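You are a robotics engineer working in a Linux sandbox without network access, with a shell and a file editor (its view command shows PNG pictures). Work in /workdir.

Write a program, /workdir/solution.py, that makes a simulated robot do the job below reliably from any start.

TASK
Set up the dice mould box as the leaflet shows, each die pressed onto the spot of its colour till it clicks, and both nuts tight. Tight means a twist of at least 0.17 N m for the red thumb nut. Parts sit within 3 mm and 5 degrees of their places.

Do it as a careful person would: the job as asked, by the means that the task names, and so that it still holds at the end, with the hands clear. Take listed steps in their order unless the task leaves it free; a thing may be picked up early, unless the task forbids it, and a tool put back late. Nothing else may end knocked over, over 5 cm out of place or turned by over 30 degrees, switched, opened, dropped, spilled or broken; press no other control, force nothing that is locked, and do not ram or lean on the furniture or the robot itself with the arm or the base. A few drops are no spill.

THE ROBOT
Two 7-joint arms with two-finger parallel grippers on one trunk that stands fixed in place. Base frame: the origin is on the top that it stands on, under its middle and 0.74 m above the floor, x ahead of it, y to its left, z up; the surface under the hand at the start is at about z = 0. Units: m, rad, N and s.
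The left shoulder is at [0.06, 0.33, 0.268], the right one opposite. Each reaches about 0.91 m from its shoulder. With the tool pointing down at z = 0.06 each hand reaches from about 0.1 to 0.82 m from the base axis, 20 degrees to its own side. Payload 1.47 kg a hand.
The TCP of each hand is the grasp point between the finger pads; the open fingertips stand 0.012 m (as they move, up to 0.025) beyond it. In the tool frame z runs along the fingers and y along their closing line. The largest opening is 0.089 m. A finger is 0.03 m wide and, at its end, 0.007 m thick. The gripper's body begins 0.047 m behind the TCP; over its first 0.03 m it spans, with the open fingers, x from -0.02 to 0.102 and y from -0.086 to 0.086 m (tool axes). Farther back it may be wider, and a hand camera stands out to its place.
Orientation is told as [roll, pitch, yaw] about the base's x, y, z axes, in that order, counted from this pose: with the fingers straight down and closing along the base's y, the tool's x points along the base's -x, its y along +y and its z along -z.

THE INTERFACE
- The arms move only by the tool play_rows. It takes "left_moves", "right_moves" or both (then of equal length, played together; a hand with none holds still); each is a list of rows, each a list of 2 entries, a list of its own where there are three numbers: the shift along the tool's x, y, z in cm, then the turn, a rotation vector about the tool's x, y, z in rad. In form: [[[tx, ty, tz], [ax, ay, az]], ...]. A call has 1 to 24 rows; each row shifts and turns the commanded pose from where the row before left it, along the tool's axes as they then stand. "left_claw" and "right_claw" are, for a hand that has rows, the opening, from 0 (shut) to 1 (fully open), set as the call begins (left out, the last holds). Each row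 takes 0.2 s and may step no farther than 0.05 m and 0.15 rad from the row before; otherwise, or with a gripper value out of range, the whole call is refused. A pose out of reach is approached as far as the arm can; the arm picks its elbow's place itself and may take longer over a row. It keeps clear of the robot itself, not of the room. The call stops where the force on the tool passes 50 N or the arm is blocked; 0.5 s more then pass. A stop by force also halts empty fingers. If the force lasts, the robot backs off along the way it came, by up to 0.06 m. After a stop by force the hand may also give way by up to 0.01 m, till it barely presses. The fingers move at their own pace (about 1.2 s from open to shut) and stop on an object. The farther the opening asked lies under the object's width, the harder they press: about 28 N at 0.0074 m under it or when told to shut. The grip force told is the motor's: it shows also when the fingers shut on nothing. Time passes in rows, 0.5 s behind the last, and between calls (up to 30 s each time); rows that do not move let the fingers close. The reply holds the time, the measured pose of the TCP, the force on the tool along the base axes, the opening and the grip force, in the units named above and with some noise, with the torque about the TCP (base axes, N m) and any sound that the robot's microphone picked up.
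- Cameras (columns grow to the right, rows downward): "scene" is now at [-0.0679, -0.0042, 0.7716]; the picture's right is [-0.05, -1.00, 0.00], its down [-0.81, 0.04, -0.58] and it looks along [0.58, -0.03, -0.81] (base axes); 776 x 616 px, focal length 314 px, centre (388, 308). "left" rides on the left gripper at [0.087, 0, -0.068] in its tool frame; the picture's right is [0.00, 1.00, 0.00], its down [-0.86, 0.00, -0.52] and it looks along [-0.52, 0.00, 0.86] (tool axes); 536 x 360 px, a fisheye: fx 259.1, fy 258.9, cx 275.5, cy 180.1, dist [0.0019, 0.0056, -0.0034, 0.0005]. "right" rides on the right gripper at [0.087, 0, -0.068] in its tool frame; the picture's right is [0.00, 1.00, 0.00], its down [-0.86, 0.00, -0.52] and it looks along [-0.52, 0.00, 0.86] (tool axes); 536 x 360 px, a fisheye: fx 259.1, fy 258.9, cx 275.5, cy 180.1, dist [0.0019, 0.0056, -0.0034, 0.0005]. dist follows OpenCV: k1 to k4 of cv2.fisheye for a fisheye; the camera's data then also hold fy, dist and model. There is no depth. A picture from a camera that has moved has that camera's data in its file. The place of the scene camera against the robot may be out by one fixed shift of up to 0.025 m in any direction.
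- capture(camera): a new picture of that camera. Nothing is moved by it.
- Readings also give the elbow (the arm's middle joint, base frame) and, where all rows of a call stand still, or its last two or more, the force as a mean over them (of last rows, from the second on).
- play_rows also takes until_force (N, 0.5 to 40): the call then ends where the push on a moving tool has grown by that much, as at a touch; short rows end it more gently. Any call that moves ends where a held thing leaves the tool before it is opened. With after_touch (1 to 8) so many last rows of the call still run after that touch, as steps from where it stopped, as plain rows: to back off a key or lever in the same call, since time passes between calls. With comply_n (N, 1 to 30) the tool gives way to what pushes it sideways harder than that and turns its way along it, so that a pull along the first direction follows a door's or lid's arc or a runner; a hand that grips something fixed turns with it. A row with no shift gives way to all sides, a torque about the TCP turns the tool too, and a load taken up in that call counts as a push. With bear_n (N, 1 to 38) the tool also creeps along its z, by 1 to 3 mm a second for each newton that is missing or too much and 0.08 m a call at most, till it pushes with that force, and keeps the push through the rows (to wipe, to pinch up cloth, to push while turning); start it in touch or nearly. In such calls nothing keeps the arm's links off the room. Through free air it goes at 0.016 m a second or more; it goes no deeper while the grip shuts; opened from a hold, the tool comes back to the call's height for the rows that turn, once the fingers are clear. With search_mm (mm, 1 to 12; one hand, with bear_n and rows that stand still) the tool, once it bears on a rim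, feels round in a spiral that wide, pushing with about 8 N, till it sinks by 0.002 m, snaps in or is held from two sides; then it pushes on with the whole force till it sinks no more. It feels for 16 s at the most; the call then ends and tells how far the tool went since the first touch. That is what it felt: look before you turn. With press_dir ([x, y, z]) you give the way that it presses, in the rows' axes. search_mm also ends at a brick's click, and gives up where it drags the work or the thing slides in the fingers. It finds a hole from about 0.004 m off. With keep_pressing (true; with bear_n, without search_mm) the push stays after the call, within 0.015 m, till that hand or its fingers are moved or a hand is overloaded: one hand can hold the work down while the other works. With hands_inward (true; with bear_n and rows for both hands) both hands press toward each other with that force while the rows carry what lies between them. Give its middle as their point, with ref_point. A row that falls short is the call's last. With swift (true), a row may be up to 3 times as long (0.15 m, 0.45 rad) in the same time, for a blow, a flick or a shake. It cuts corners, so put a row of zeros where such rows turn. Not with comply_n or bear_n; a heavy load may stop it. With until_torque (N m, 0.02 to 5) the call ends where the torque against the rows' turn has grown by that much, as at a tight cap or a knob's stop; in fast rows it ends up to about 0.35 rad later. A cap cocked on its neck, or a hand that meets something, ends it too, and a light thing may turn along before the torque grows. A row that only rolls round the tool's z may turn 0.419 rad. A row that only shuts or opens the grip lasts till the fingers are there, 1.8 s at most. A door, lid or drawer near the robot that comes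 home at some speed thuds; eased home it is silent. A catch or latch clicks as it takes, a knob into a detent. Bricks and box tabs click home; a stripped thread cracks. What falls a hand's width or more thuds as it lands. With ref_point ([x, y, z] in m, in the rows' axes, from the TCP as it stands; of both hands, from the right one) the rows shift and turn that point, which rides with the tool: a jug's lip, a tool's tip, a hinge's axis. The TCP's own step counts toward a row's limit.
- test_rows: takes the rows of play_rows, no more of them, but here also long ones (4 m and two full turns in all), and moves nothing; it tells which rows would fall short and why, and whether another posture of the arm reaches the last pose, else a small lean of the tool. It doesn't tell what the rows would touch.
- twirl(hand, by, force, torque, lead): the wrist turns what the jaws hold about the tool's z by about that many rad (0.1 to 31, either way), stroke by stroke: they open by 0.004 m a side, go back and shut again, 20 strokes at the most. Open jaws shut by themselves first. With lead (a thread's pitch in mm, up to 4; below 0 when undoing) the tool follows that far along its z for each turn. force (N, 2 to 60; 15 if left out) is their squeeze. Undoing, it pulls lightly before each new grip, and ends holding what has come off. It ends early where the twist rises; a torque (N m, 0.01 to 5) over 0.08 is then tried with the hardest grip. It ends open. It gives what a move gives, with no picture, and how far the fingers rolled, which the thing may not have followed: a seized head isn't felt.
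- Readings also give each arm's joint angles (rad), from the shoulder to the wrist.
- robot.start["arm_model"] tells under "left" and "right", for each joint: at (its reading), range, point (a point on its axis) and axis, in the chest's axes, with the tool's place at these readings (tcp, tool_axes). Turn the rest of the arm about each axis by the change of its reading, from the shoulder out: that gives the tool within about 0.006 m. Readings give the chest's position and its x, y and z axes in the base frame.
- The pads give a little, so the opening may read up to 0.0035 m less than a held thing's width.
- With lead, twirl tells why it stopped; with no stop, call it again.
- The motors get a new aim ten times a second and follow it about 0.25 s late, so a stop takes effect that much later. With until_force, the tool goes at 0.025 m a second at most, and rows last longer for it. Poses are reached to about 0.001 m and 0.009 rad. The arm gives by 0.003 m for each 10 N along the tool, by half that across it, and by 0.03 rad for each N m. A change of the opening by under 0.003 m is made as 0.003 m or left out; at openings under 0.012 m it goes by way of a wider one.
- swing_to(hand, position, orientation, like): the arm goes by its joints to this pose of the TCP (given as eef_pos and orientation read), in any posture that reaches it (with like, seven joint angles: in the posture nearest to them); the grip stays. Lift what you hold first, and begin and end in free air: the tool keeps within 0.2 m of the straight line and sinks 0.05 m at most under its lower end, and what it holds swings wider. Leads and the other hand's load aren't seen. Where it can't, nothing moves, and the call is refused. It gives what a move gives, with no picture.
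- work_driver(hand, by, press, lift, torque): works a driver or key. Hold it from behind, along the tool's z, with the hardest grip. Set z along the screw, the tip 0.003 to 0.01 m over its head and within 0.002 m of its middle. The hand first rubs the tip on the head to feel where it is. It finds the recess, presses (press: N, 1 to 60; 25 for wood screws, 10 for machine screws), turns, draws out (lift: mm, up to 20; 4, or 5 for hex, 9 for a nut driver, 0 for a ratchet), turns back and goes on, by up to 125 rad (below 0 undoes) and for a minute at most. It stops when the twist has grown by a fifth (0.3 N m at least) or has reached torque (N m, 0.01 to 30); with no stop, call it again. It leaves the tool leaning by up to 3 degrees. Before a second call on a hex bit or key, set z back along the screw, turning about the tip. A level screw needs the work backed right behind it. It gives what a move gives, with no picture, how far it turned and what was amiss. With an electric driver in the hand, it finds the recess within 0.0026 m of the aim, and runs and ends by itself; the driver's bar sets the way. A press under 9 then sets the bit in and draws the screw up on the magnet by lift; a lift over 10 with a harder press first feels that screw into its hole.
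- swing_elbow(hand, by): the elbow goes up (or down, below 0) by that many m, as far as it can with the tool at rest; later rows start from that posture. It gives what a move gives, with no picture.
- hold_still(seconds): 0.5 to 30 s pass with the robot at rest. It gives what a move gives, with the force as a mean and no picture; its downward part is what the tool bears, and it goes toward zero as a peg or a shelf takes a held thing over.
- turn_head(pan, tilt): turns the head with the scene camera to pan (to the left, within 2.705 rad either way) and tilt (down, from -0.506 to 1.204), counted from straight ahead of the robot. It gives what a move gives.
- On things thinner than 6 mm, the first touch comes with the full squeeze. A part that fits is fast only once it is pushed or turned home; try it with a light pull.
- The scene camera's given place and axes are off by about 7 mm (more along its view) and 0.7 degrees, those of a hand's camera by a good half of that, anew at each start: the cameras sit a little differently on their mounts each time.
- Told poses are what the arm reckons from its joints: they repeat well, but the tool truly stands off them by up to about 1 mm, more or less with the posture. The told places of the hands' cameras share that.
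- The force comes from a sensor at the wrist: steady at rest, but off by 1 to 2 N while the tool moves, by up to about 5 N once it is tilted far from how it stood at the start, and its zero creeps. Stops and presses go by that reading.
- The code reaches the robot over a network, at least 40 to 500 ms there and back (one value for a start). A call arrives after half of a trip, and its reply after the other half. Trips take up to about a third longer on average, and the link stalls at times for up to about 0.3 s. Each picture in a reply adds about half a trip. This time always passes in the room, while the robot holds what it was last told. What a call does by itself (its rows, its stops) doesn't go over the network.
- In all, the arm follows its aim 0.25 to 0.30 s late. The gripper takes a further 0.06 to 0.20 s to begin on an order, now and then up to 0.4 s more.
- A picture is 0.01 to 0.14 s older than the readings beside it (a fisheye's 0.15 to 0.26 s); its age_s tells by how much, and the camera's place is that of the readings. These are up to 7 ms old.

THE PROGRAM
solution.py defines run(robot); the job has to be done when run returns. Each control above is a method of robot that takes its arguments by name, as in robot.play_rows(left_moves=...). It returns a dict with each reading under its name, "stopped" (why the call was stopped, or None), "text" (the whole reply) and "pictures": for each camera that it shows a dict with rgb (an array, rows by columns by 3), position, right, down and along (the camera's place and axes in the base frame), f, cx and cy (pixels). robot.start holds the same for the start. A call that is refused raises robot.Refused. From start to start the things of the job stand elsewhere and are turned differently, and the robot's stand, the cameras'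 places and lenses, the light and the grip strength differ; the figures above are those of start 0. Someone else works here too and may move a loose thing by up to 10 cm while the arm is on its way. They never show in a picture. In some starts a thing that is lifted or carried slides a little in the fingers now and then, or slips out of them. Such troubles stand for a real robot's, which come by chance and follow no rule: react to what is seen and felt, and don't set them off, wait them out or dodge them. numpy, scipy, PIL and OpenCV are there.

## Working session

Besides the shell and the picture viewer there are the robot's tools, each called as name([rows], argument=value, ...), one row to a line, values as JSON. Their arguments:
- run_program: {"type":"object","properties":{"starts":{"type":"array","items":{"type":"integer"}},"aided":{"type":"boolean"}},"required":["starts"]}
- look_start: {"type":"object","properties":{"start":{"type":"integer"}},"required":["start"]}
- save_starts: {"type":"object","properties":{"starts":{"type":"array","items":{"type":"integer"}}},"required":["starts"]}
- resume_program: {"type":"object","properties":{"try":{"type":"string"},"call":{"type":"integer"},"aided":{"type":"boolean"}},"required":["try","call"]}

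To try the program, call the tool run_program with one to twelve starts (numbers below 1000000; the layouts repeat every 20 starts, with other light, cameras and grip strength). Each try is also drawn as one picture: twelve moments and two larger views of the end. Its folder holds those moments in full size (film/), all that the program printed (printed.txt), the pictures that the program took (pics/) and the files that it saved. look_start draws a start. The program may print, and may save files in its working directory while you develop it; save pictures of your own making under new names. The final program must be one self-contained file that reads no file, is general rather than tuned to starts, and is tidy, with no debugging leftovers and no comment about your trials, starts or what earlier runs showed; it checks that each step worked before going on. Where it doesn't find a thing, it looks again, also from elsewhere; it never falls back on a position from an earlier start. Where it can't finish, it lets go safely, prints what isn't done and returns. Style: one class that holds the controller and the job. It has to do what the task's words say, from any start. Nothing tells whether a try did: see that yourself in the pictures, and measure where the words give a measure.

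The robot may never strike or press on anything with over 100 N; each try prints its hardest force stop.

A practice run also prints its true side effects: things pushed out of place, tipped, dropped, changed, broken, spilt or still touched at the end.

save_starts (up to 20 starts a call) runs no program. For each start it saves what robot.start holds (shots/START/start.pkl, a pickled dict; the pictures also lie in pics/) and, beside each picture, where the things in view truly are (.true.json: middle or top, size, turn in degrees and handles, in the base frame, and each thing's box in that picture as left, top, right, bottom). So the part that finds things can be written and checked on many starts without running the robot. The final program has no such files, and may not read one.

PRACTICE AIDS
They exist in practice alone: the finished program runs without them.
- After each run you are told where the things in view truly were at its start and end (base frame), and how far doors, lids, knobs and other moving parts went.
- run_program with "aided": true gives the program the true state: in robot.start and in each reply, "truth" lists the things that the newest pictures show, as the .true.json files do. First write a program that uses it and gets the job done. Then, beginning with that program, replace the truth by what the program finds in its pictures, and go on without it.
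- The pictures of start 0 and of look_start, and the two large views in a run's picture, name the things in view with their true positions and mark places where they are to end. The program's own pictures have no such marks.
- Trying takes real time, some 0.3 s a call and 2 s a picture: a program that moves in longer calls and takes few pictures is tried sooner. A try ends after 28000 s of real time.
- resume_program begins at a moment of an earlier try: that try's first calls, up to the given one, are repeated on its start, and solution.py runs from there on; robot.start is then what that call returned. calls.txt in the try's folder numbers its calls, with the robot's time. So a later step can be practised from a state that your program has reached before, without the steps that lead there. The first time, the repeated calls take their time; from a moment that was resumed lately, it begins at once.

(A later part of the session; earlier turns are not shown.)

```bash
cd /workdir && sed -n 330,613p dev/job.py
```

```text
    def feel_top(self, hand, kind, place, above):
        """Touches the top of a part in its seat with the fingertips; gives how far it stands above where it should."""
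        opening, level = PARTS[kind].crown
        tool = tool_down(place[:3, 3] + UP * (level + finger_tip(opening)), heading(self.tool(hand)[:3, 1]) - np.pi / 2)
        self.move(hand, raised(tool, above + 0.012), opening=opening)
        self.grip(hand, opening)
        touched = self.sink(hand, raised(tool, -8 * MM), 3)
        return self.tool(hand)[2, 3] - tool[2, 3] if touched else -np.inf

    def slot_in(self, hand, tool, entry):
        """Lowers a wall into its grooves. It pecks round for them, since a dragging wall would upset the posts."""
        for shift in np.array([(0, 0), (0, 0.7), (0, -0.7), (1.1, 0), (-1.1, 0), (0, 1.5), (0, -1.5)]) * MM:
            start = raised(tool @ pose([*shift, 0]), entry + 5 * MM)
            if self.move(hand, start, 4 * MM, until_force=4):
                return False
            self.trim(hand, start)
            bottom = raised(self.arms[hand].aim, -entry - 8 * MM)
            if not self.sink(hand, raised(bottom, entry - 4 * MM), 3):
                self.sink(hand, bottom, 5, 2.5 * MM)
            if self.tool(hand)[2, 3] - tool[2, 3] < entry / 2:
                return True
            self.lift(hand, start[2, 3] - self.tool(hand)[2, 3], 6 * MM)
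        return False

    def lower_in(self, hand, tool, entry):
        """Lowers a part into its seat, feeling for the mouth if it lands on the rim; tells whether it went in."""
        def height():
            return self.tool(hand)[2, 3] - tool[2, 3]

        clicks, width, near = self.clicks, self.width(hand), (1.2 if self.arms[hand].load.kind == "nut" else 3.3) * MM
        if self.move(hand, raised(tool, entry + 5 * MM), 4 * MM, until_force=5):
            return False
        self.trim(hand, raised(tool, entry + 5 * MM))
        bottom = raised(self.arms[hand].aim, -entry - 5 * MM)
        touched = self.sink(hand, raised(bottom, max(entry - 8 * MM, -3 * MM)), 4)
        for _ in range(3):
            if not touched:
                here = self.arms[hand].aim
                self.sink(hand, raised(here, bottom[2, 3] - 3 * MM - here[2, 3]), 5, 2.5 * MM)
            before = height()
            if before < near or self.clicks > clicks:
                break
            held = self.play(hand, [self.arms[hand].aim] * 2, expect="", bear_n=8, search_mm=3)
            self.arms[hand].aim, touched = self.tool(hand), False
            if abs(self.width(hand) - width) > 1.5 * MM:
                return self.clicks > clicks
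            if before - height() < MM:
                return held and before < 4.5 * MM
        return -4.5 * MM < height() < near or self.clicks > clicks

    def insert(self, hand, seat, goal):
        """Brings the load over its seat, looks at both and lowers it in; gives the hand's pose for it."""
        part, load, wall = PARTS[seat.kind], self.arms[hand].load, "wall" in seat.kind
        hover = 0.045 if seat.kind in SPOTS else part.entry + 0.022
        self.travel(hand, raised(self.base @ goal @ inv(load.hold), hover))
        seat.tried = True
        for attempt in range(3):
            cam = self.look(hand)
            if not self.refit_base([cam]):
                raise RuntimeError("the base is not where it was")
            if wall or not self.refit_load(hand, [cam]) or attempt:
                cams = [cam] + self.side_view(hand)
                if not self.refit_load(hand, cams) and cams[1:]:
                    raise RuntimeError(f"the {seat.kind} part sits askew in the fingers")
            tool = self.base @ goal @ inv(load.hold)
            if (self.slot_in if wall else self.lower_in)(hand, tool, part.entry):
                return tool
            self.move(hand, raised(tool, hover), 0.015)
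        raise RuntimeError(f"the {seat.kind} part does not go into its seat")

    def put_in(self, hand, seat):
        """Sets the load into its seat. A die is home once it has clicked, whatever happens next."""
        load, clicks, die = self.arms[hand].load, self.clicks, seat.kind in SPOTS
        goal = self.seating(hand, seat, load.hold, self.obstacles()).goal
        try:
            tool = self.insert(hand, seat, goal)
            if die and self.clicks == clicks:
                self.press(hand, 20)
            above = max(self.tool(hand)[2, 3] - tool[2, 3], 0)
            place = pose([*(self.tool(hand) @ load.hold)[:2, 3], goal[2, 3]])
            self.let_go(hand, max(load.width + 6 * MM, 12 * MM), 0.035)
        finally:
            if die and self.clicks > clicks:
                seat.filled = goal
        self.bring_home(hand, seat, goal, place, above)

    def probe(self, seat):
        """Finds out whether a part that went missing on its way into a seat is in there after all."""
        part, place = PARTS[seat.kind], self.base @ seat.pose
        hand, grip = self.reach_for(seat, place, part.width + 6 * MM)
        self.travel(hand, raised(place @ grip, max(0.045, part.entry + 0.022)), part.width + 6 * MM)
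        self.bring_home(hand, seat, seat.pose, place, part.entry)

    def reach_for(self, seat, place, opening):
        """The hand and the grip that get at a part in its seat best; the other hand is parked."""
        points = self.obstacles(seat)
        hand, grip = min(itertools.product(HANDS, PARTS[seat.kind].grips),
                         key=lambda way: self.strain(way[0], place @ way[1], opening, points) + 40 * way[1][2, 2])
        self.park(OTHER[hand])
        return hand, grip

    def bring_home(self, hand, seat, goal, place, above):
        """Sees to it that a part which stands at a place, at most so far above its seat, is home."""
        clicks, die, seat.tried = self.clicks, seat.kind in SPOTS, False
        try:
            if seat.filled is None and (self.snap_home if die else self.press_home)(hand, seat, place, above):
                seat.filled = goal
        finally:
            if die and self.clicks > clicks:
                seat.filled = goal
        self.lift(hand, 0.03)
        if seat.filled is None:
            raise RuntimeError(f"the {seat.kind} part is not home")

    def snap_home(self, hand, seat, place, above):
        """Presses a die that has not clicked yet harder than a grip could, its point caught between the fingertips."""
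        clicks = self.clicks
        for force in (38, 42, 45):
            there = abs(self.feel_top(hand, seat.kind, place, above) + MM) < 3.3 * MM
            if there and self.clicks == clicks:
                self.press(hand, force)
            self.let_go(hand, 18 * MM, 0.015)
            if self.clicks > clicks or not there:
                return self.clicks > clicks
        self.lift(hand, 0.02)
        seat.doubtful = self.die_is_on(hand, seat)
        return seat.doubtful

    def press_home(self, hand, seat, place, above):
        """Tells whether a part that was let go is home, after pressing it down with the fingertips if need be."""
        if seat.kind == "frame":
            self.lift(hand, 0.05)
            return self.frame_is_on([self.look(hand)])
        if seat.kind == "nut":
            return abs(self.feel_top(hand, seat.kind, place, above)) < 2.5 * MM
        before = np.inf
        for _ in range(4):
            height = self.feel_top(hand, seat.kind, place, above)
            if not 0 < height < before - 0.3 * MM:
                break
            self.press(hand, 12)
            before = above = height
        return -4 * MM < height < 1.5 * MM

    def fill(self, seat):
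        """Takes a part to a seat, or as near as a place on the table from where it can go on."""
        things = self.things(seat.kind)
        if seat.tried and seat.kind != "frame" and len(things) < self.needed(seat.kind):
            return self.probe(seat)
        fallen = [thing for thing in things if "wall" in seat.kind and abs(thing.pose[2, 1]) > 0.5]
        if (fallen and all(way.cost > AWKWARD for thing in things for way in self.ways(seat, thing, HANDS))
                and any(map(self.shove, fallen))):
            return self.survey(seat.kind, wary=True)
        hand = self.fetch(seat)
        for passes in range(3):
            load = self.arms[hand].load
            if load.ready and self.seating(hand, seat, load.hold, self.obstacles()).cost < 12:
                return self.put_in(hand, seat)
            meeting = passes < 2 and (not load.upright or "wall" in seat.kind) and self.plan_meeting(hand)
            if not meeting:
                self.misses.append(load.taken)
                return self.set_down(hand)
            self.hand_over(hand, meeting)
            hand = OTHER[hand]

    def turn_nut(self, seat, turns):
        """Turns a nut down by at most so many turns; gives the turns made and whether it came tight."""
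        hand, grip = self.reach_for(seat, self.base @ seat.filled, 0.04)
        self.travel(hand, raised(self.base @ seat.filled @ grip, 0.045), 0.04)
        cam = self.look(hand)
        in_place = self.refit_base([cam], 3)
        found = fit([self.alone(cam, "nut", seat)], [PARTS["nut"].shape], self.base @ seat.filled, (2, 2, 0.3, 0, 0, 0))
        if found.score < 0.25:
            seat.filled = None if in_place else seat.filled
            raise RuntimeError("a nut is not on its rod" if in_place else "the base is not where it was")
        self.move(hand, raised(found.pose @ grip, 0.015))
        self.trim(hand, raised(found.pose @ grip, 0.015))
        self.approach(hand, raised(self.arms[hand].aim, -0.015))
        made, stop = 0, ""
        while turns - made > 0.05 and not stop:
            stop = self.call("twirl", hand=hand, by=min(turns - made, 3) * 2 * np.pi, force=15,
                             torque=NUT_TORQUE, lead=THREAD_PITCH)
            made += max(self.now.get("fingers rolled", 0) / 2 / np.pi, 0 if stop else 0.1)
        self.arms[hand].aim = self.tool(hand)
        left = seat.filled[2, 3] - seat.pose[2, 3] + THREAD_LENGTH * MM
        seat.filled = raised(seat.filled, -min(made * THREAD_PITCH * MM, left))
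        self.let_go(hand, 0.04, 0.03)
        twists = [float(twist) for twist in re.findall(r"about ([\d.]+) N m", stop)]
        return made, "torque asked" in stop or max(twists, default=0) > NUT_LEAST

    def tighten(self):
        """Runs one nut nearly down, so that the other cannot lever the frame up, then tightens them in turn."""
        first, second = self.steps[-1]
        if first.filled[2, 3] > first.pose[2, 3] - MM:
            self.turn_nut(first, THREAD_LENGTH / THREAD_PITCH - 1)
        firm = 0
        for seat in (second, first) * 3:
            made, tight = self.turn_nut(seat, 9)
            if not tight:
                raise RuntimeError("a nut does not come tight")
            firm = firm + 1 if made < 0.25 else 1
            if firm > 1 and seat is second or firm > 2:
                break
        self.tight = True

    # ------------------------------------------------------------------ the job

    def get_ready(self):
        """Finds the base and the leaflet, and calibrates both cameras."""
        for hand in HANDS:
            self.lift(hand, 0.37 - self.tool(hand)[2, 3], opening=0.0)
        for hand in HANDS:
            self.swing(hand, self.station(hand, *PARK))
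        cams = []
        for stations in (STATIONS, MORE_STATIONS):
            cams += self.tour(stations)
            self.find_leaflet(cams)
            self.find_base(cams)
            if self.base is not None and self.leaflet is not None:
                break
        if self.base is None:
            raise RuntimeError("the base cannot be found")
        for hand in HANDS:
            cams += self.calibrate(hand, cams)
            self.park(hand)
        self.survey(self.seats[0].kind, [self.without_fingers(self.mounted(cam)) for cam in cams])

    def free_hands(self):
        """Backs out of a block, sets down what the hands hold and parks them."""
        for hand, arm in self.arms.items():
            arm.aim, retreat, arm.retreat = self.tool(hand), arm.retreat, None
            if arm.load and self.width(hand) < 0.6 * arm.load.width:
                arm.load = None
            if retreat is not None:
                self.move(hand, retreat, 0.015)
        if all(arm.load for arm in self.arms.values()):
            giver = max(HANDS, key=lambda hand: not self.arms[hand].load.ready)
            self.let_go(giver, self.arms[giver].load.width + 12 * MM)
        for hand in sorted(HANDS, key=lambda hand: self.arms[hand].load is not None):
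            arm = self.arms[hand]
            if arm.aim[2, 3] < 0.2 and self.in_reach(hand, [backed(arm.aim, 0.04)]):
                self.move(hand, backed(arm.aim, 0.04), 0.015)
            if arm.load:
                self.set_down(hand)
            self.park(hand)

    def give_up(self):
        """Leaves the hands empty and clear as best it can."""
        for _ in range(3):
            try:
                return self.free_hands()
            except Exception as setback:
                print("Setback:", setback)

    def next_seat(self):
        return next((seat for seat in self.seats if seat.filled is None), None)

    def work(self):
        """Does the leaflet's steps in their order; after a setback it looks at everything afresh."""
        rounds, troubled = 0, False
        while not self.tight and rounds < sum(seat.filled is not None for seat in self.seats) + SPARE_ROUNDS:
            seat, rounds = self.next_seat(), rounds + 1
            try:
                if self.free_table is None:
                    self.get_ready()
                elif troubled:
                    self.free_hands()
                    wary, self.failures = self.failures > 1, self.failures % 2
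                    self.survey(seat.kind if seat else "nut", wary=wary)
                    seat = self.next_seat()
                troubled = False
                self.fill(seat) if seat else self.tighten()
            except Exception as setback:
                print("Setback:", setback)
                troubled = True
        self.give_up()
        missing = [f"the {seat.kind} part" for seat in self.seats if seat.filled is None]
        missing += [f"the click of the {seat.kind} die" for seat in self.seats if seat.doubtful]
        missing += ["tightening the nuts"] * (not self.tight)
        print(f"Not done: {', '.join(missing)}." if missing else "Done.")


def run(robot):
    MouldBoxJob(robot).work()
```

```bash
cd /workdir && cat tmp/sb.sh tmp/lg.sh tmp/ev.sh; sh tmp/sb.sh 044_start138 "blocked short" 25 30 | cut -c1-260 | head -90
```

```text
# usage: sb.sh run pattern before after
n=$(grep "!! .*$2" /workdir/runs/$1/log.txt | head -1 | awk '{print $1}'); echo "== $1"; sh /workdir/tmp/lg.sh $1 $((n-${3:-10})) $((n+${4:-0})) ${5:-160}
# usage: lg.sh run from to   (call numbers)
grep -v 'pic ' /workdir/runs/$1/log.txt | awk -v a=$2 -v b=$3 '$1>=a && $1<=b' | sed 's/play_ //; s/(.* hand): the force on the tool changed.* row.s line[^ ]*/TOUCH/; s/the force on the tool changed by as much as was asked; the commanded pose now.\{0,12\}/TOUCH/; s/stopped in//; s/it sank and bears again, or is held from two sides/SANK/; s/  */ /g' | cut -c1-${4:-150}
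# usage: ev.sh run [pattern]
grep -v ' \. \|pic \|stock' /workdir/runs/$1/log.txt | grep "${2:-.}" | sed 's/  */ /g' | cut -c1-130
== 044_start138
 162 194.0 test fails right [105.6 157.2 76.8] top 0.34
 163 194.0 test fails right [105.6 157.2 76.8] top 0.35
 164 194.0 test fails right [105.6 157.2 76.8] top 0.35
 165 194.0 test fails right [105.6 157.2 76.8] top 0.34
 166 194.0 test fails right [105.6 157.2 76.8] top 0.35
 167 194.0 test fails right [105.6 157.2 76.8] top 0.35
 168 194.0 test fails right [105.6 157.2 76.8] top 0.34
 169 194.0 test fails right [105.6 157.2 76.8] top 0.35
 170 194.0 test fails right [105.6 157.2 76.8] top 0.35
 171 194.0 test fails right [105.6 157.2 76.8] top 0.35
 172 194.0 test fails right [105.6 157.2 76.8] top 0.35
 173 194.0 test fails right [105.6 157.2 76.8] top 0.35
 174 194.0 test fails right [105.6 157.2 76.8] top 0.35
 175 194.0 test fails right [105.6 157.2 76.8] top 0.35
 176 194.0 test fails right [105.6 157.2 76.8] top 0.34
 177 194.0 test fails right [105.6 157.2 76.8] top 0.35
 178 194.0 test fails right [105.6 157.2 76.8] top 0.35
 179 194.0 test fails right [105.6 157.2 76.8] top 0.35
 180 194.0 test fails right [105.6 157.2 76.8] top 0.35
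 181 194.0 test fails right [105.6 157.2 76.8] top 0.38
 182 194.0 test fails right [105.6 157.2 76.8] top 0.36
 183 200.7 . r 10 _claw=0.48 [109.3 149.7 87. ] F [ 0.8 -0.1 0.1] w42.8 q1.2,0.4,0.2,2.0,0.3,1.0
 185 201.8 inspect green 0.89 [-0.5 0.3 -0.1] truth [ 0.3 0.2 -0.4]
 186 201.8 choose green right False 10.4 [ 89.1 151.4 29.7] open 44
 187 203.5 . r 1 _claw=0.5 [109.3 149.8 86.8] F [ 0.7 -0.1 0.1] w42.8 
 187 203.5 !! fill the arm was blocked short of its way
 187 203.5 free_hands
 188 204.3 . r 1 [109.3 149.8 86.8] F [0.9 0. 0.1] w42.8 
 189 204.3 test fails right [121.7 154.6 124.7] top 0.12
 191 209.3 . r 21 [ 303.8 -536.6 341.1] F [ 0.9 0. -0.1] w42.8 q0.4,-0.8,-0.7,2.2,-0.5,1.6
 192 211.2 . swing r 0 [ 305.9 -536.1 339.6] F [0.7 0. 0.1] w42.8 q-0.7,-0.5,-0.0,2.2,-0.0,1.5
 192 211.2 survey green
 194 213.7 . l 5 _claw=0 [458.6 460.7 321. ] F [ 1. -0.2 0. ] w0.0 q-0.4,-0.5,0.1,2.3,0.0,0.9
 198 217.3 . l 8 _claw=0 [543.4 201.5 320.1] F [ 0.8 -0.1 -0.1] w0.0 q-0.1,0.1,0.4,1.7,-0.0,1.4
 202 220.0 . l 4 _claw=0 [440.5 111.4 319.1] F [ 0.5 -0.6 -0.2] w0.0 q0.1,-0.4,0.4,2.3,0.2,0.9
 206 223.8 . l 5 _claw=0 [273.3 118. 329. ] F [ 0.6 0.3 -0.4] w0.0 q0.2,-0.7,0.4,2.3,0.2,1.5
 210 228.5 . l 14 _claw=0 [305.6 536.5 330.7] F [ 0.9 -0.1 -0.5] w0.0 q-0.4,-0.6,-0.2,2.2,-0.1,1.4
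 214 230.7 . l 1 [305.5 535. 340.5] F [ 1. -0.3 0. ] w0.0 
 216 232.4 . r 5 _claw=0 [ 459.2 -460. 319.6] F [ 0.9 -0.1 0.2] w0.0 q-0.5,-0.5,0.1,2.3,0.1,0.9
```

```bash
cd /workdir && grep -v "test fails" runs/044_start138/log.txt | grep -n "choose blue\|!!" | sed 's/  */ /g' | cut -c1-140 | head -50; cat dev/dbg.py
```

```text
69: 110 137.0 !! fill the green part is not where it was
106: 187 203.5 !! fill the arm was blocked short of its way
430: 508 672.5 choose blue left False 18.0 [ 128.7 -229.7 29.6] open 35
435: 514 679.6 choose blue left False 17.1 [ 128.2 -229.6 29.9] open 35
442: 527 690.8 !! set_down the arm was blocked short of its way
443: 527 690.8 !! fill the arm was blocked short of its way
449: 550 699.1 !! set_down the arm was blocked short of its way
450: 550 699.1 !! free_hands the arm was blocked short of its way
455: 572 704.8 !! set_down the arm was blocked short of its way
456: 572 704.8 !! free_hands the arm was blocked short of its way
461: 594 710.5 !! set_down the arm was blocked short of its way
462: 594 710.5 !! free_hands the arm was blocked short of its way
467: 616 716.1 !! set_down the arm was blocked short of its way
468: 616 716.1 !! free_hands the arm was blocked short of its way
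473: 638 721.8 !! set_down the arm was blocked short of its way
474: 638 721.8 !! free_hands the arm was blocked short of its way
479: 660 727.2 !! set_down the arm was blocked short of its way
480: 660 727.2 !! free_hands the arm was blocked short of its way
485: 682 732.8 !! set_down the arm was blocked short of its way
486: 682 732.8 !! free_hands the arm was blocked short of its way
491: 704 738.3 !! set_down the arm was blocked short of its way
492: 704 738.3 !! free_hands the arm was blocked short of its way
497: 726 743.9 !! set_down the arm was blocked short of its way
498: 726 743.9 !! free_hands the arm was blocked short of its way
503: 748 749.4 !! set_down the arm was blocked short of its way
504: 748 749.4 !! free_hands the arm was blocked short of its way
509: 770 755.0 !! set_down the arm was blocked short of its way
510: 770 755.0 !! free_hands the arm was blocked short of its way
515: 792 760.6 !! set_down the arm was blocked short of its way
516: 792 760.6 !! free_hands the arm was blocked short of its way
521: 814 766.1 !! set_down the arm was blocked short of its way
522: 814 766.1 !! free_hands the arm was blocked short of its way
527: 836 771.7 !! set_down the arm was blocked short of its way
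528: 836 771.7 !! free_hands the arm was blocked short of its way
533: 858 777.3 !! set_down the arm was blocked short of its way
534: 858 777.3 !! free_hands the arm was blocked short of its way
539: 880 782.8 !! set_down the arm was blocked short of its way
540: 880 782.8 !! free_hands the arm was blocked short of its way
545: 902 788.4 !! set_down the arm was blocked short of its way
546: 902 788.4 !! free_hands the arm was blocked short of its way
551: 924 794.0 !! set_down the arm was blocked short of its way
552: 924 794.0 !! free_hands the arm was blocked short of its way


import pickle, sys, time, traceback
np.set_printoptions(precision=1, suppress=True, linewidth=200)
LOG = open("log.txt", "w")
SAVE = True
SPARE_ROUNDS = 20
def log(*a): print(*a, file=LOG, flush=True)
def xyz(T): return (T[:3, 3] * 1e3)
Plain = MouldBoxJob
class MouldBoxJob(Plain):
    depth = 0; ncall = 0; npic = 0
    def t(s): return "%4d %6.1f" % (s.ncall, s.now["time_s"]) + "  " * s.depth
    def call(s, control, **k):
        stop = Plain.call(s, control, **k); s.ncall += 1
        if control == "hold_still" and "heard" not in s.now: return stop
        h = k.get("hand") or ("left" if "left_moves" in k else "right")
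        o = {a: v for a, v in k.items() if not a.endswith(("_moves", "position", "orientation", "like", "hand"))}
        log(s.t(), ".", control[:5], h[0], len(k.get(h + "_moves", ())), " ".join("%s=%.2g" % (a[-5:], v) for a, v in o.items()), xyz(s.tool(h)), "F", s.force(h), "w%.1f" % (s.width(h) * 1e3),
            stop[:110], s.now.get("heard", ""), s.now.get("fingers rolled", ""), "q" + ",".join("%.1f" % v for v in s.joints(h)[:6]) if control == "swing_to" or "blocked" in stop or len(k.get(h + "_moves", ())) > 2 and "until_force" not in k else "")
        return stop
    def verdict(s, hand, poses):
        s.ncall += 1; return Plain.verdict(s, hand, poses)
    def barred(s, hand, tool):
        r = Plain.barred(s, hand, tool)
        if r: log(s.t(), "barred", hand, xyz(tool), tool[:3, 2])
        return r
    def in_reach(s, hand, poses):
        r = Plain.in_reach(s, hand, poses)
        if not r: log(s.t(), "test fails", hand, xyz(poses[-1]), "top %.2f" % max(p[2, 3] for p in poses))
        return r
    def look(s, hand):
        raw = {}
        robot = s.robot
        def capture(camera):
            raw.update(robot.capture(camera=camera)); return raw
        s.robot = Bag(capture=capture)
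        s.robot.hold_still = robot.hold_still; s.robot.Refused = robot.Refused
        try: cam = Plain.look(s, hand)
        finally: s.robot = robot
        s.ncall += 1; s.npic += 1; cam.n = s.npic
        if SAVE:
            d = dict(raw["pictures"][hand]); d["rgb"] = cv2.imencode(".webp", d["rgb"], [cv2.IMWRITE_WEBP_QUALITY, 101])[1]
            now = {k: v for k, v in s.now.items() if k not in ("pictures", "text")}
            def plain(t): return Bag(**{k: v for k, v in vars(t).items() if k not in ("rests", "views")}, ri=next((i for i, r in enumerate(PARTS[t.kind].rests) if r is t.rests), None))
            state = dict(arms=s.arms, steps=s.steps, base=s.base, leaflet=s.leaflet, rack=s.rack, loose=[plain(t) for t in s.loose])
            with open("views%d.pkl" % (s.npic // 60), "ab") as f: pickle.dump((s.npic, hand, d, now, state, raw.get("truth")), f)
        s.truth = raw.get("truth")
        log(s.t(), "pic", s.npic, hand)
        return cam
    def true_in(s, kind, near):
        T = [np.array(t["centre"]) for t in getattr(s, "truth", None) or () if all(w in t["name"] for w in kind.split()) and "centre" in t]
        return (min(T, key=lambda p: norm(p - near)) - near) * 1e3 if T else ""
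    def take_stock(s, cams):
        r = Plain.take_stock(s, cams)
        log(s.t(), "stock", " | ".join("%s %s %.2f z%.1f" % (t.kind, (carry(t.pose, PARTS[t.kind].middle) * 1e3).round().astype(int), t.score, t.pose[2, 2]) for t in s.loose)); return r
    def inspect(s, hand, thing):
        p = carry(thing.pose, PARTS[thing.kind].middle)
        try: Plain.inspect(s, hand, thing)
        finally:
            q = carry(thing.pose, PARTS[thing.kind].middle); log(s.t(), "inspect", thing.kind, "%.2f" % thing.score, (q - p) * 1e3, "truth", s.true_in(thing.kind, q))
    def fit_resting(s, cams, kind, rests, near, yaws, reach, count):
        f = Plain.fit_resting(cams, kind, rests, near, yaws, reach, count)
        if reach == 3: log(s.t(), "on spot", kind, "%.2f" % f.score, xyz(f.pose) - xyz(near), "truth", s.true_in(kind, carry(f.pose, PARTS[kind].middle)))
        return f
    def refit_load(s, hand, cams):
        f = Plain.refit_load(s, hand, cams); l = s.arms[hand].load
        log(s.t(), "load", l.kind, len(cams), f, "|".join("%.2f %s" % (g.score, g.x * 1e3) for g in LAST[-(3 if cams[1:] or l.kind == "frame" else 1):]), "truth", s.true_in(l.kind, carry(s.tool(hand) @ l.hold, PARTS[l.kind].middle))); return f
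    def refit_base(s, cams, spread=2.0):
        b = s.base; r = Plain.refit_base(s, cams, spread)
        log(s.t(), "base", r, "%.2f" % LAST[-1].score, xyz(s.base) - xyz(b), "%.1f" % (wrap(heading(s.base[:3, 0]) - heading(b[:3, 0])) * 1e3)); return r
    def side_view(s, hand):
        t = time.process_time(); r = Plain.side_view(s, hand); log(s.t(), "side", len(r), "base %.2f" % LAST[-1].score, LAST[-1].x * 1e3, "cpu %.1f" % (time.process_time() - t)); return r
    def calibrate(s, hand, far):
        r = Plain.calibrate(s, hand, far); log(s.t(), "eye", hand, len(r), s.arms[hand].eye * 1e3, xyz(s.base), np.degrees(heading(s.base[:3, 0]))); return r
    def choose(s, *a):
        w = Plain.choose(s, *a); log(s.t(), "choose", w.kind, w.hand, w.ready, "%.1f" % w.cost, xyz(w.tool), "open %.0f" % (w.opening * 1e3)); return w
    def plan_meeting(s, giver):
        t = time.process_time(); m = Plain.plan_meeting(s, giver); log(s.t(), "meeting", m and ("%.1f" % m.cost, xyz(m.offer), m.offer[:3, 2]), "cpu %.1f" % (time.process_time() - t)); return m
def traced(name):
    def method(s, *a, **k):
        log(s.t(), name, *[x if isinstance(x, (str, int, float)) else getattr(x, "kind", "") for x in a]); s.depth += 1
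        try:
            r = getattr(Plain, name)(s, *a, **k)
            if r is not None: log(s.t(), name, "->", r)
            return r
        except RuntimeError as e:
            log(s.t(), "!!", name, e); raise
        except Exception:
            log(s.t(), "!! CRASH", traceback.format_exc()); print("CRASH"); raise
        finally: s.depth -= 1
    setattr(MouldBoxJob, name, method)
for name in "fill put_in hand_over set_down survey lower_in slot_in press feel_top turn_nut free_hands get_ready hunt shove probe die_is_on".split(): traced(name)
LAST = [None]; plain_fit = fit
def fit(*a, **k):
    LAST.append(plain_fit(*a, **k)); del LAST[:-4]; return LAST[-1]
def run(robot):
    job = MouldBoxJob(robot)
    try: job.work()
    except Exception:
        log(traceback.format_exc()); print(traceback.format_exc()[-600:])
    import resource
    print("t=%.0f calls=%d pics=%d cpu=%.0f mem=%.0f" % (job.now["time_s"], job.ncall, job.npic, time.process_time(), resource.getrusage(resource.RUSAGE_SELF).ru_maxrss / 1e3))
```

```bash
cd /workdir && sh tmp/lg.sh 044_start138 495 552 220 | grep -v "test fails"; echo; grep "stock" runs/044_start138/log.txt | head -1 | cut -c1-1200; grep "eye" runs/044_start138/log.txt | cut -c1-250; ls runs/044_start138 | head -20; ls runs/044_start138/film; sed -n 518,530p runs/044_start138/calls.txt | cut -c1-400
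```

```text
 495 653.8 . r 11 force=5 [452.5 230.2 68.3] F [ 0.1 -0.2 0.1] w21.2 
 496 654.6 . r 1 [452.5 230.3 67.9] F [ 0.2 -0.1 -0.2] w21.2 
 497 657.1 . r 9 force=4 [452.7 230.7 59.9] F [ 0.3 -0.1 0.5] w21.2 row 9 (right hand): TOUCH
 497 657.1 lower_in -> True
 497 657.1 press right 20
 498 658.1 . r 2 [452.3 230.3 59.7] F [0.6 0.8 6.5] w21.2 
 499 659.1 . r 2 [452.5 230.4 59.5] F [ 0.7 1. 11.5] w21.2 
 500 660.1 . r 2 [452.5 231.2 58.8] F [ 2. 2.9 16.3] w21.2 snap 
 501 661.5 . r 4 [452.4 231.2 58.8] F [0.6 0.7 0.5] w21.2 q1.0,0.9,-0.1,1.2,0.1,1.0
 502 662.5 . r 1 _claw=0.31 [452.4 231.2 58.6] F [ 0.5 0.4 -0. ] w26.9 
 503 663.8 . r 3 [451.7 230.1 94.2] F [ 0.2 -0.2 -0.1] w26.9 q1.0,0.9,-0.1,1.1,0.1,1.1
 504 664.8 . r 2 [450.9 230.2 124. ] F [ 0. -0.2 -0.3] w26.9 
 504 664.8 fill blue
 506 670.5 . r 22 [ 306.1 -536. 344.2] F [ 0.3 -0.3 -0.3] w26.9 q0.3,-0.8,-0.7,2.2,-0.5,1.6
 507 672.5 . swing r 0 [ 305.4 -535.4 339.7] F [ 0.3 0. -0.2] w26.9 q-0.7,-0.5,-0.0,2.2,-0.0,1.5
 508 672.5 choose blue left False 18.0 [ 128.7 -229.7 29.6] open 35
 509 675.3 . swing l 0 [220.1 53. 360.3] F [ 0.8 -0.1 -0.4] w29.6 q1.1,-0.5,-0.0,2.1,-0.0,1.5
 511 678.6 . l 13 _claw=0.39 [ 142.7 -227.1 77.3] F [ 0.5 -0.1 -0.3] w34.4 q1.2,0.5,0.1,1.8,0.3,0.8
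 513 679.6 inspect blue 0.69 [-0.5 0.1 0.1] truth [ 0.4 0.1 -0. ]
 514 679.6 choose blue left False 17.1 [ 128.2 -229.6 29.9] open 35
 515 681.5 . l 1 _claw=0.39 [ 139.7 -226.8 68.4] F [ 0.6 -0.3 -0.3] w34.4 
 516 684.7 . l 13 force=5 [ 127.9 -229.7 30.1] F [ 0.5 -0.1 -0.5] w34.4 
 517 685.9 . l 1 _claw=0 [ 128. -229.7 30.2] F [ 0.5 0. -0.2] w21.2 
 517 685.9 meeting None cpu 0.0
 517 685.9 set_down left
 527 690.8 . l 24 [ 146.1 -225.1 88.5] F [ 0.6 -0.1 -0.6] w21.2 q1.2,0.5,0.1,1.8,0.3,0.9
 527 690.8 !! set_down the arm was blocked short of its way
 527 690.8 !! fill the arm was blocked short of its way
 527 690.8 free_hands
 528 692.6 . l 6 [ 128.1 -230.5 29.8] F [1.7 0.9 1.6] w21.2 q1.2,0.6,0.2,1.8,0.3,0.7
 530 694.1 . l 4 [ 140.1 -227.3 67.7] F [ 0.7 0. -0.9] w21.2 q1.2,0.5,0.1,1.8,0.3,0.8
 530 694.1 set_down left
 550 699.1 . l 24 [ 146.3 -226. 88.2] F [ 0.7 -0.1 -0.9] w21.2 q1.2,0.5,0.1,1.8,0.3,0.9
 550 699.1 !! set_down the arm was blocked short of its way
 550 699.1 !! free_hands the arm was blocked short of its way
 550 699.1 free_hands
 551 700.1 . l 2 [ 138.6 -227. 67.7] F [ 0.5 -0.2 -0.3] w21.2 
 552 700.1 set_down left

 104  117.9     stock frame [231  76   6] 0.78 z1.0 | long wall [637 404  29] 0.91 z1.0 | long wall [602 448  30] 0.70 z1.0 | short wall [708 531  30] 0.78 z1.0 | short wall [742 487  30] 0.69 z1.0 | post [332 -18  28] 0.61 z1.0 | post [810 391  28] 0.64 z1.0 | post [582 601  28] 0.43 z1.0 | post [772 412  10] 0.48 z0.0 | nut [534 489   7] 0.87 z1.0 | nut [580 540   7] 0.86 z1.0 | red [ 149 -117    8] 0.61 z-0.1 | orange [390 376  10] 0.60 z0.1 | yellow [292 -90  10] 0.77 z0.1 | green [104 233  11] 0.78 z0.1 | pink [ 38 172  11] 0.45 z0.1 | blue [ 133 -229   10] 0.65 z0.0 | purple [81 -1 11] 0.70 z0.1
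  73   75.9   eye left 6 [ 5.1 -0.2  3.8 -3.3 -3.6  5.1 -2.5] [479.2 205.    0. ] 157.32065496827332
 101  109.2   eye right 6 [-3.2 -1.5 -5.4 -0.6  7.3  2.3 -4. ] [479.1 205.6   0. ] 157.4155739252126
calls.txt
film
film.png
log.txt
pics
printed.txt
solution.py
views0.pkl
views1.pkl
00_0s.png
01_37s.png
02_63s.png
03_101s.png
04_154s.png
05_191s.png
06_275s.png
07_340s.png
08_469s.png
09_644s.png
10_714s.png
11_794s.png
518 688.4 s test_rows
519 688.7 s test_rows
520 688.8 s test_rows
521 689.0 s test_rows
522 689.1 s test_rows
523 689.3 s test_rows
524 689.4 s test_rows
525 689.5 s test_rows
526 689.6 s test_rows
527 690.8 s play_rows
528 692.6 s play_rows
529 692.6 s test_rows
530 694.1 s play_rows
```

look_start(start=138)

```text
time_s: 0.0
left_eef_pos: [0.3554, 0.5282, 0.3733]
left_orientation: [0.0, 0.0, 0.0]
left_wrist_force: [0.0, 0.0, 0.0]
left_ft_torque: [0.0, 0.0, 0.0]
left_grip_width: 0.0888
left_gripper_force: 0.0
left_joint angles: [-0.897, -0.415, 0.232, 2.016, 0.094, 1.531, 2.454]
left_elbow: [0.0249, 0.2671, 0.557]
right_eef_pos: [0.3855, 0.0686, 0.3508]
right_orientation: [0.0, 0.0, 0.0]
right_wrist_force: [0.0, 0.0, 0.0]
right_ft_torque: [0.0, 0.0, 0.0]
right_grip_width: 0.0888
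right_gripper_force: 0.0
right_joint angles: [0.798, 0.131, 0.098, 1.531, -0.012, 1.478, -2.246]
right_elbow: [0.119, -0.2622, 0.552]
chest position: [0.0002, -0.0001, 0.2681]
chest axes: [[1.0, -0.0002, 0.0], [0.0002, 1.0, 0.0], [0.0, 0.0, 1.0]]
head pan, tilt: [0.232, 1.033]
pictures: runs/045_start138/pics/000_scene.png, runs/045_start138/pics/000_right.png, runs/045_start138/pics/000_left.png
```

View /workdir/runs/044_start138/film/10_714s.png

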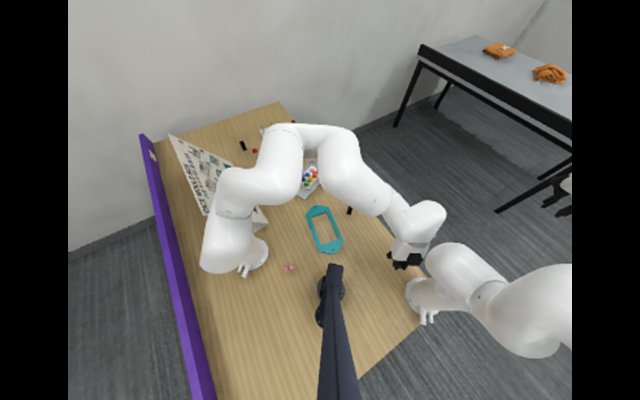

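View /workdir/runs/045_start138/pics/000_scene.png

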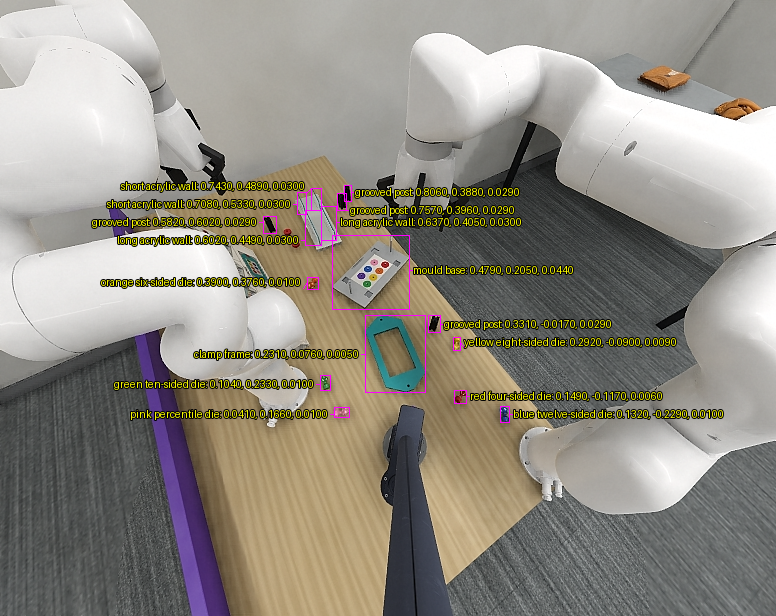

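```bash
cd /workdir && cat runs/042_start118/printed.txt | cut -c1-260; sed -n 605,660p runs/042_start118/calls.txt | cut -c1-200 | tr '\n' ';'; cat dev/probe.py; cat dev/resume.py dev/stop.py dev/mk.sh tmp/res.py
```

```text
Setback: the arm was blocked short of its way
Setback: stopped in row 2 (left hand): the arm was blocked (upper arm on something outside); the commanded pose is now the measured one
Setback: stopped in row 4 (left hand): the arm was blocked (upper arm on something outside); the commanded pose is now the measured one
Setback: stopped in row 4 (left hand): the arm was blocked (upper arm on something outside); the commanded pose is now the measured one
Setback: stopped in row 4 (left hand): the arm was blocked (upper arm on something outside); the commanded pose is now the measured one
Setback: stopped in row 8 (left hand): the arm was blocked (forearm on something outside); the commanded pose is now the measured one
Setback: stopped in row 5 (left hand): the arm was blocked (forearm on something outside); the commanded pose is now the measured one
Done.
605 797.3 s test_rows;606 798.7 s play_rows;607 799.8 s hold_still;608 799.9 s capture;609 800.6 s test_rows;610 801.4 s play_rows;611 804.7 s play_rows;612 806.1 s play_rows;613 806.6 s test_rows;614 809.8 s play_rows;615 811.0 s hold_still;616 811.1 s capture;617 813.6 s swing_to;618 813.7 s test_rows;619 816.9 s play_rows;620 818.5 s play_rows;621 819.6 s hold_still;622 819.7 s capture;623 820.7 s play_rows;624 821.5 s play_rows;625 823.8 s play_rows;626 825.2 s play_rows;627 826.5 s play_rows;628 827.9 s play_rows;629 828.1 s test_rows;630 830.7 s play_rows;631 831.6 s play_rows;632 831.7 s test_rows;633 833.1 s play_rows;634 834.1 s play_rows;635 834.2 s test_rows;636 835.5 s play_rows;637 836.6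 s play_rows;638 836.7 s test_rows;639 838.0 s play_rows;640 839.1 s play_rows;641 839.2 s test_rows;642 840.7 s play_rows;643 840.8 s test_rows;644 842.8 s play_rows;645 844.7 s play_rows;646 844.8 s test_rows;647 846.3 s play_rows;648 846.4 s test_rows;649 848.0 s play_rows;650 849.4 s play_rows;651 849.5 s test_rows;652 851.0 s play_rows;653 851.1 s test_rows;654 856.6 s play_rows;655 860.4 s swing_to;656 860.5 s test_rows;657 862.0 s play_rows;658 863.1 s test_rows;659 867.3 s play_rows;660 871.3 s play_rows;

def run(robot):
    np.set_printoptions(precision=2, suppress=True, linewidth=200)
    j = MouldBoxJob(robot)
    for hand in HANDS:
        j.lift(hand, 0.37 - j.tool(hand)[2, 3], opening=0.034)
    for hand in HANDS:
        j.swing(hand, j.station(hand, *PARK))
    out = open("probe.txt", "w")
    rng = np.random.default_rng(0)
    import pickle
    data = []
    for hand in HANDS:
        j.swing(hand, j.station(hand, PARK[0], -50, 0.36))
        for n in range(330):
            for _ in range(500):
                p = np.array([rng.uniform(-0.02, 0.26), rng.uniform(-0.45, 0.45), 0.03])
                if n < 60: p[:2] = (0.125, -0.23)
                lean, way, yaw = rng.uniform(0, 0.9), rng.uniform(0, 2 * np.pi), rng.uniform(0, 2 * np.pi)
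                tool = pose(p, turn(turn(UP * way) @ LEFT * lean) @ turn(UP * yaw) @ DOWN)
                q = j.posture(hand, tool)
                if q is not None and j.clearance(tool, 0.034, j.obstacles()) > -0.01: break
            else: continue
            start = j.arms[hand].aim
            a, b = start, backed(tool, 0.25)
            q0, q1 = j.posture(hand, start), q
            path = j.sweep(hand, a, b, q0, q1, np.zeros(3), 0.047) + j.line(b, tool)
            try: text = robot.test_rows(**j.rows(hand, path[::-(len(path) // 24 + 1)][::-1]))["text"]
            except robot.Refused as e: text = "REFUSED " + str(e)
            try: one = robot.test_rows(**j.rows(hand, [tool]))["text"]
            except robot.Refused as e: one = "REFUSED " + str(e)
            data.append((hand, tool, q, text, one))
            print(hand, p, np.array([lean, way, yaw]), text.replace("\n", " ")[:600], "||", one.replace("\n", " ")[:600], file=out, flush=True)
        j.swing(hand, j.station(hand, *PARK))
    pickle.dump(data, open("probe.pkl", "wb"))

import base64, zlib
STATE = pickle.loads(zlib.decompress(base64.b64decode(b'eJzVWglYE9caDUIg4oL4XOoOdQEUsWBrqUKvGqlYNG4F22qrExhIIFuzKGCxWArC6+BDGaRQnoo8K1ZUVCq0NVx8pVTFKrK4gOyL7GBRaqFIJ8vwJCEBU+Lnm48vmfz3n3vPf+bcM3dmCDaKsZlLkW9BuDVmhAi5Ily+x0G9xThGFQcIUBGOmW1mcwUclIFwUZEA8UTxaNxmkyIxEBXycWwST8IVBNht9+QLUTuuhCNmI0IhEoBjo7cLUU8+TyQWSjzFxGEYVZ6JYyY8L0VKNO5GCcXpBkx8H74Jt3YzcDMJxVljMKqXbHDZISO8HfGIcEWrIWbghDMYjHd7iU3+4UYR48wIumPq1amPx0U2AayEReHvLYORLgX3rlbkwXyM2IkwWM7s+ISb/AqEuT4BM+//uxOkBzICy58YZuHE4Zgxh81li0U4azTLTAaHZd4Hxm1EGM6aEkEXRIXbHFjFp2Upv5eXT7zc6+FAybIKSaopCqAsV22vveBk1nrjW7iIl2RwyWWkWjtaY9vM3tcFt+/2XhNcTFNrVwAT8Nk8DcAMFcCSM2aGNm3MOAO2FlyqnjCjCGScNXyAWd8CmuIc/8DjtvQEuNEvflfCsRJwsaOn0L+hAgSnL/+86pdwIAdMLQaHg+f9N+xEJdjSvOhHK7MCcOWrHw9FmV0DN5Yxbh3YVqUx/iXnQffJh7dBwTrmuPffyga812U9lwF5QUaIP6q9HMqAWzt8bf7Jf+Stqgd5Fz54/H1xDSBbIlbsqM17tQDIBn9Kvw1nOPqsYvOboU3LmMzX4qpARYL5cenlBiAZEU+bdjgTdue2Xv1pZQNscLXrteypAolP7OvOzM0G8zZTkw4urQZ+CzpjS6MbwEL69KaqJVMB4uBODE0Hf558mL+OuRwq8SjLEfP5nAHKMXIzUpQTTMInD1d2B3/5ISPSuP22WrfK32DbOdh82ClbdXhA9vfRU3pXS1MhoGjdlDANETZXK8rGLmm3Q1wzmGAcwGjPKQCI8CITvVUIGh2M08J8SoHvl3fux8Xkg63lRqKx/FaYsmPkjD1jfwSMsmNxIX6lIL7wW+bJ6iJg020etnicf+YbK+d1dJq3wt0TzqyuDBwiShO+AOWxeT74arKBMCI+4oUzMBMhKhaiiJjYNUQD0IEEFCqvxDF3wYpFduUISO7y607BLOCv3JOTq7wDIXenX0tuxQ6wr4bXWOUaAoSZVeOjJ1vCZTn+7TR7b6g4nT4ImzdA54bEj0mEEb3+PyNi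TR3IhkY/zAlftjc4eBm1d+8yWZcSJkYVsn1YYpxlrPBM1kjN4Nc5CCd1pvUApOfIT58G1EIpxvz+uHsnXOD72piffukCsyfmTPp8ei3cVRJatzTyD9Byl5bdtJQqNzHWzJfNvVhzh2Jb1UumZm21KIKqtqUanwBy7n/3xSWw2tB/1BzrCpjgfuTU6bvlwMqeljL9w2yl7ZTBufKJXgE+mJx+i1JWBq45ZJ+z492BpD1pipsvcZJuOlQJHsnccF4RdCBcoSZEYVssWx0cC3BG/nHU50IrBG98/MOa0fmQbAl/VHJnrygH2KJTqt6fXA0VRtoARr0jw35XWUEdyJD58VfVYHxI1rVEl2aQKiOipRTIfSnrayA3uvZS+HXdjBP1rs1Kq1istJoNSgeb32cZ8koWD92sNgDyu2P/ZvGc2Mq+32SF5AgkZ8p2qDqyZaqQdaBlaDbAWqoN4ceHojZ8v7se/GqRN7EivgZ2tkrn7z+9FYxdfxZHwwtAUEfPm2VE/JXP/tMZv7setlC3YGcfipVqqoTIwnPT1jF3wIbYIsq9QDEc6eodW9nbBt/bZHU0IrVoaAhXrAZnMjY2hc7MYK1ksOgM1irNU/ri1vujPeO5MDTRotPDaj3Y+enjmKApPsA+zmK8kOYLG+p22pnO4oEd4hP5RWYeYMa6RSvGzPJSnCy3ga1oE2E0bfdC5EYjoJFGI8GoIjEqEOEf4dbEH+k3mJEfm+dFrLx8hCjKwzEjAV80kIGqqUCNi649vpfE0clAlRNyz6l8fWQs76AGDtsBcbntlFRgQ7sYGHuzORzUSyvQ/cbRl4Oi8uBE6Lq6tL61r2MSqDIOyTy9AKWKhWwCZwRG8+JLmGJvCQePkDD73H4/ZhyAcjj8XTgrShfSFVMq6oWQzorVhjB32Wfeh4/WEes8xbcqQmUc5qq0DyvCwxGsIyr08oUIzwf9e/RC1cH0Al4rvS8FQnV6DYWySagTt8pp+BJwa/rPw2vfCvj2kiqC/gjbYf88/XCLPuPNMvkKJELi3lpHihOyLYhLa6JGdxhYPDoWoJViI3lmBUxe+3594MWmvh5JhMo4JPP0glBdvkZMjkRXcjUNpRfoWslNUZLXLbvV6C1X61EZh2SeXhAOQK6AzfP7e8rVaA4vjlxNqwgSoaZVhD7IVTEH2VpNrCPBi+XbBY3WYHonSeBsekKjtx1xsi2MrwsavisbNNk2YfG8bxL73JVEqIw7kXl6QaimXtZTvfKqURYvDa/Dg3C4edVoCC+NXuH/pV4H4/UF6FXB2wE13vojbAf98/SjVxWjHcnh83wsdiEcjp7WCoNpI6Bhnj0tRZ/3ES8UoZp6fR0NKBS9UqtRHsNOrZoxkJuuhqsLtSoCNhWx+ELxUBQ8yCzse7anOgsHAzd8NL8UCNUV7DGognU1uGEFHst4RiLPKITqLUS4+roVGixPsVZOfd4KkP4iN+RJdF0NL027sjPzyA8aV22DAVO8yEp73gKekY+/zgaoxK7xCq4n7ChK3D0jgzwrPjbukevR7CboXWp1+/qNctCWHiShWizNdJ9QfG1+QQU4bTXrLhGHl9OQNbK86z9fzHnb0DyTOv8L8/P0MDBtTfjOM1ccM6dQXLrfPPTq20+PXXrc29sGnsyyDAxaib89FMyYCQdFvDmoWCvS8jSwavvvbeDg2blhY/acAMFbVn0eX39PGvXQ3b5kQQGIVsQhmZdls7FkJb1W+ujJZ9y9HjgIdPvkz6mtd5yjZuO254pqnUkE3ZtrkmfftMocElIjIeLppxXmLLMc+xHXY8DpGNc7c562wfQP0q90vHrd+Z6g6eTN2FIyDsi8m0l29qc/KnZ+15ZCKSkvBGY/j310I7lY2liW1PHEILcPZox1MbNhysyhEUrl8GUvCfrNPl/eoALO2D89548Pj4C1DlYJ1n+2QXfXC8Y7/lXnbHjx7B6rihIyDtKVeTnGtt8lHnjgPGVxvtHdRQUwmlGZchzUS8+fcjdtLKh17pE/1mgDzm94/La2ceEQn8eLZP+FgrNMMWORJ8JBhHi04uWto/aXt3RayMGt5jfzGwEeRmQR994o4of7JhNV+54iPug0YoyjkpY2ZfsIIRt3ozznFLdBE2NKf2sDsw8kxbzTnQKu5cUcGn9+r3TjOwmRGL+QjEMy7z2niMkSk0ipfc60G6ExBSB5ycYTVsbBziwX31d+747sO7t1klFfWbpM07DC6M+Q7zeykp6pq44uerR+YoOiLt9UlVZZ1aM2K6v2TSNiz111vWNjW0hPG4g08djy4M040Cjuypx1b5806Mufi39fX0nGIZlXbWlvQv8k3nlNaCesZ5QAwYa8+NQ5Ec5x4hUutDnxUrKazNHjdl29Zalb1WtDa9YGWWqpevl7sFWl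alRi9xc2Lq6Y')))
def get_ready(s):
    global SPARE_ROUNDS
    SPARE_ROUNDS = 8 - sum(x.filled is not None for st in STATE["steps"] for x in st)
    s.arms, s.steps, s.base, s.leaflet, s.rack = (STATE[k] for k in ("arms", "steps", "base", "leaflet", "rack"))
    s.seats = [x for st in s.steps for x in st]; s.loose = STATE["loose"]
    for t in s.loose: t.views = []; t.rests = PARTS[t.kind].rests[vars(t).pop("ri") or 0]
    for h, a in s.arms.items(): a.aim = s.tool(h)
    PREPARE(s)
    s.free_table = 0; raise RuntimeError("resumed")
MouldBoxJob.get_ready = get_ready
def PREPARE(s): pass
def stop_at(s, seat, f=MouldBoxJob.fill):
    if seat.kind == "frame": s.tight = True
    else: return f(s, seat)
MouldBoxJob.fill = stop_at
#!/bin/sh
# usage: mk.sh [debug files...]
cd /workdir/dev; cat geo.py vis.py parts.py ctl.py see.py job.py "$@" > /workdir/solution.py; python -m py_compile /workdir/solution.py && wc -l /workdir/solution.py
# usage: res.py run pic  -> dev/resume.py with the state of that picture
import sys,base64,zlib
exec(open('/workdir/tmp/ld.py').read())
r=Run(sys.argv[1]); st=r.V[int(sys.argv[2])][4]
open('/workdir/dev/resume.py','w').write('''
import base64, zlib
STATE = pickle.loads(zlib.decompress(base64.b64decode(%r)))
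def get_ready(s):
    global SPARE_ROUNDS
    SPARE_ROUNDS = %d - sum(x.filled is not None for st in STATE["steps"] for x in st)
    s.arms, s.steps, s.base, s.leaflet, s.rack = (STATE[k] for k in ("arms", "steps", "base", "leaflet", "rack"))
    s.seats = [x for st in s.steps for x in st]; s.loose = STATE["loose"]
    for t in s.loose: t.views = []; t.rests = PARTS[t.kind].rests[vars(t).pop("ri") or 0]
    for h, a in s.arms.items(): a.aim = s.tool(h)
    PREPARE(s)
    s.free_table = 0; raise RuntimeError("resumed")
MouldBoxJob.get_ready = get_ready
def PREPARE(s): pass
'''%(base64.b64encode(zlib.compress(pickle.dumps(st))),int(sys.argv[3])))
```

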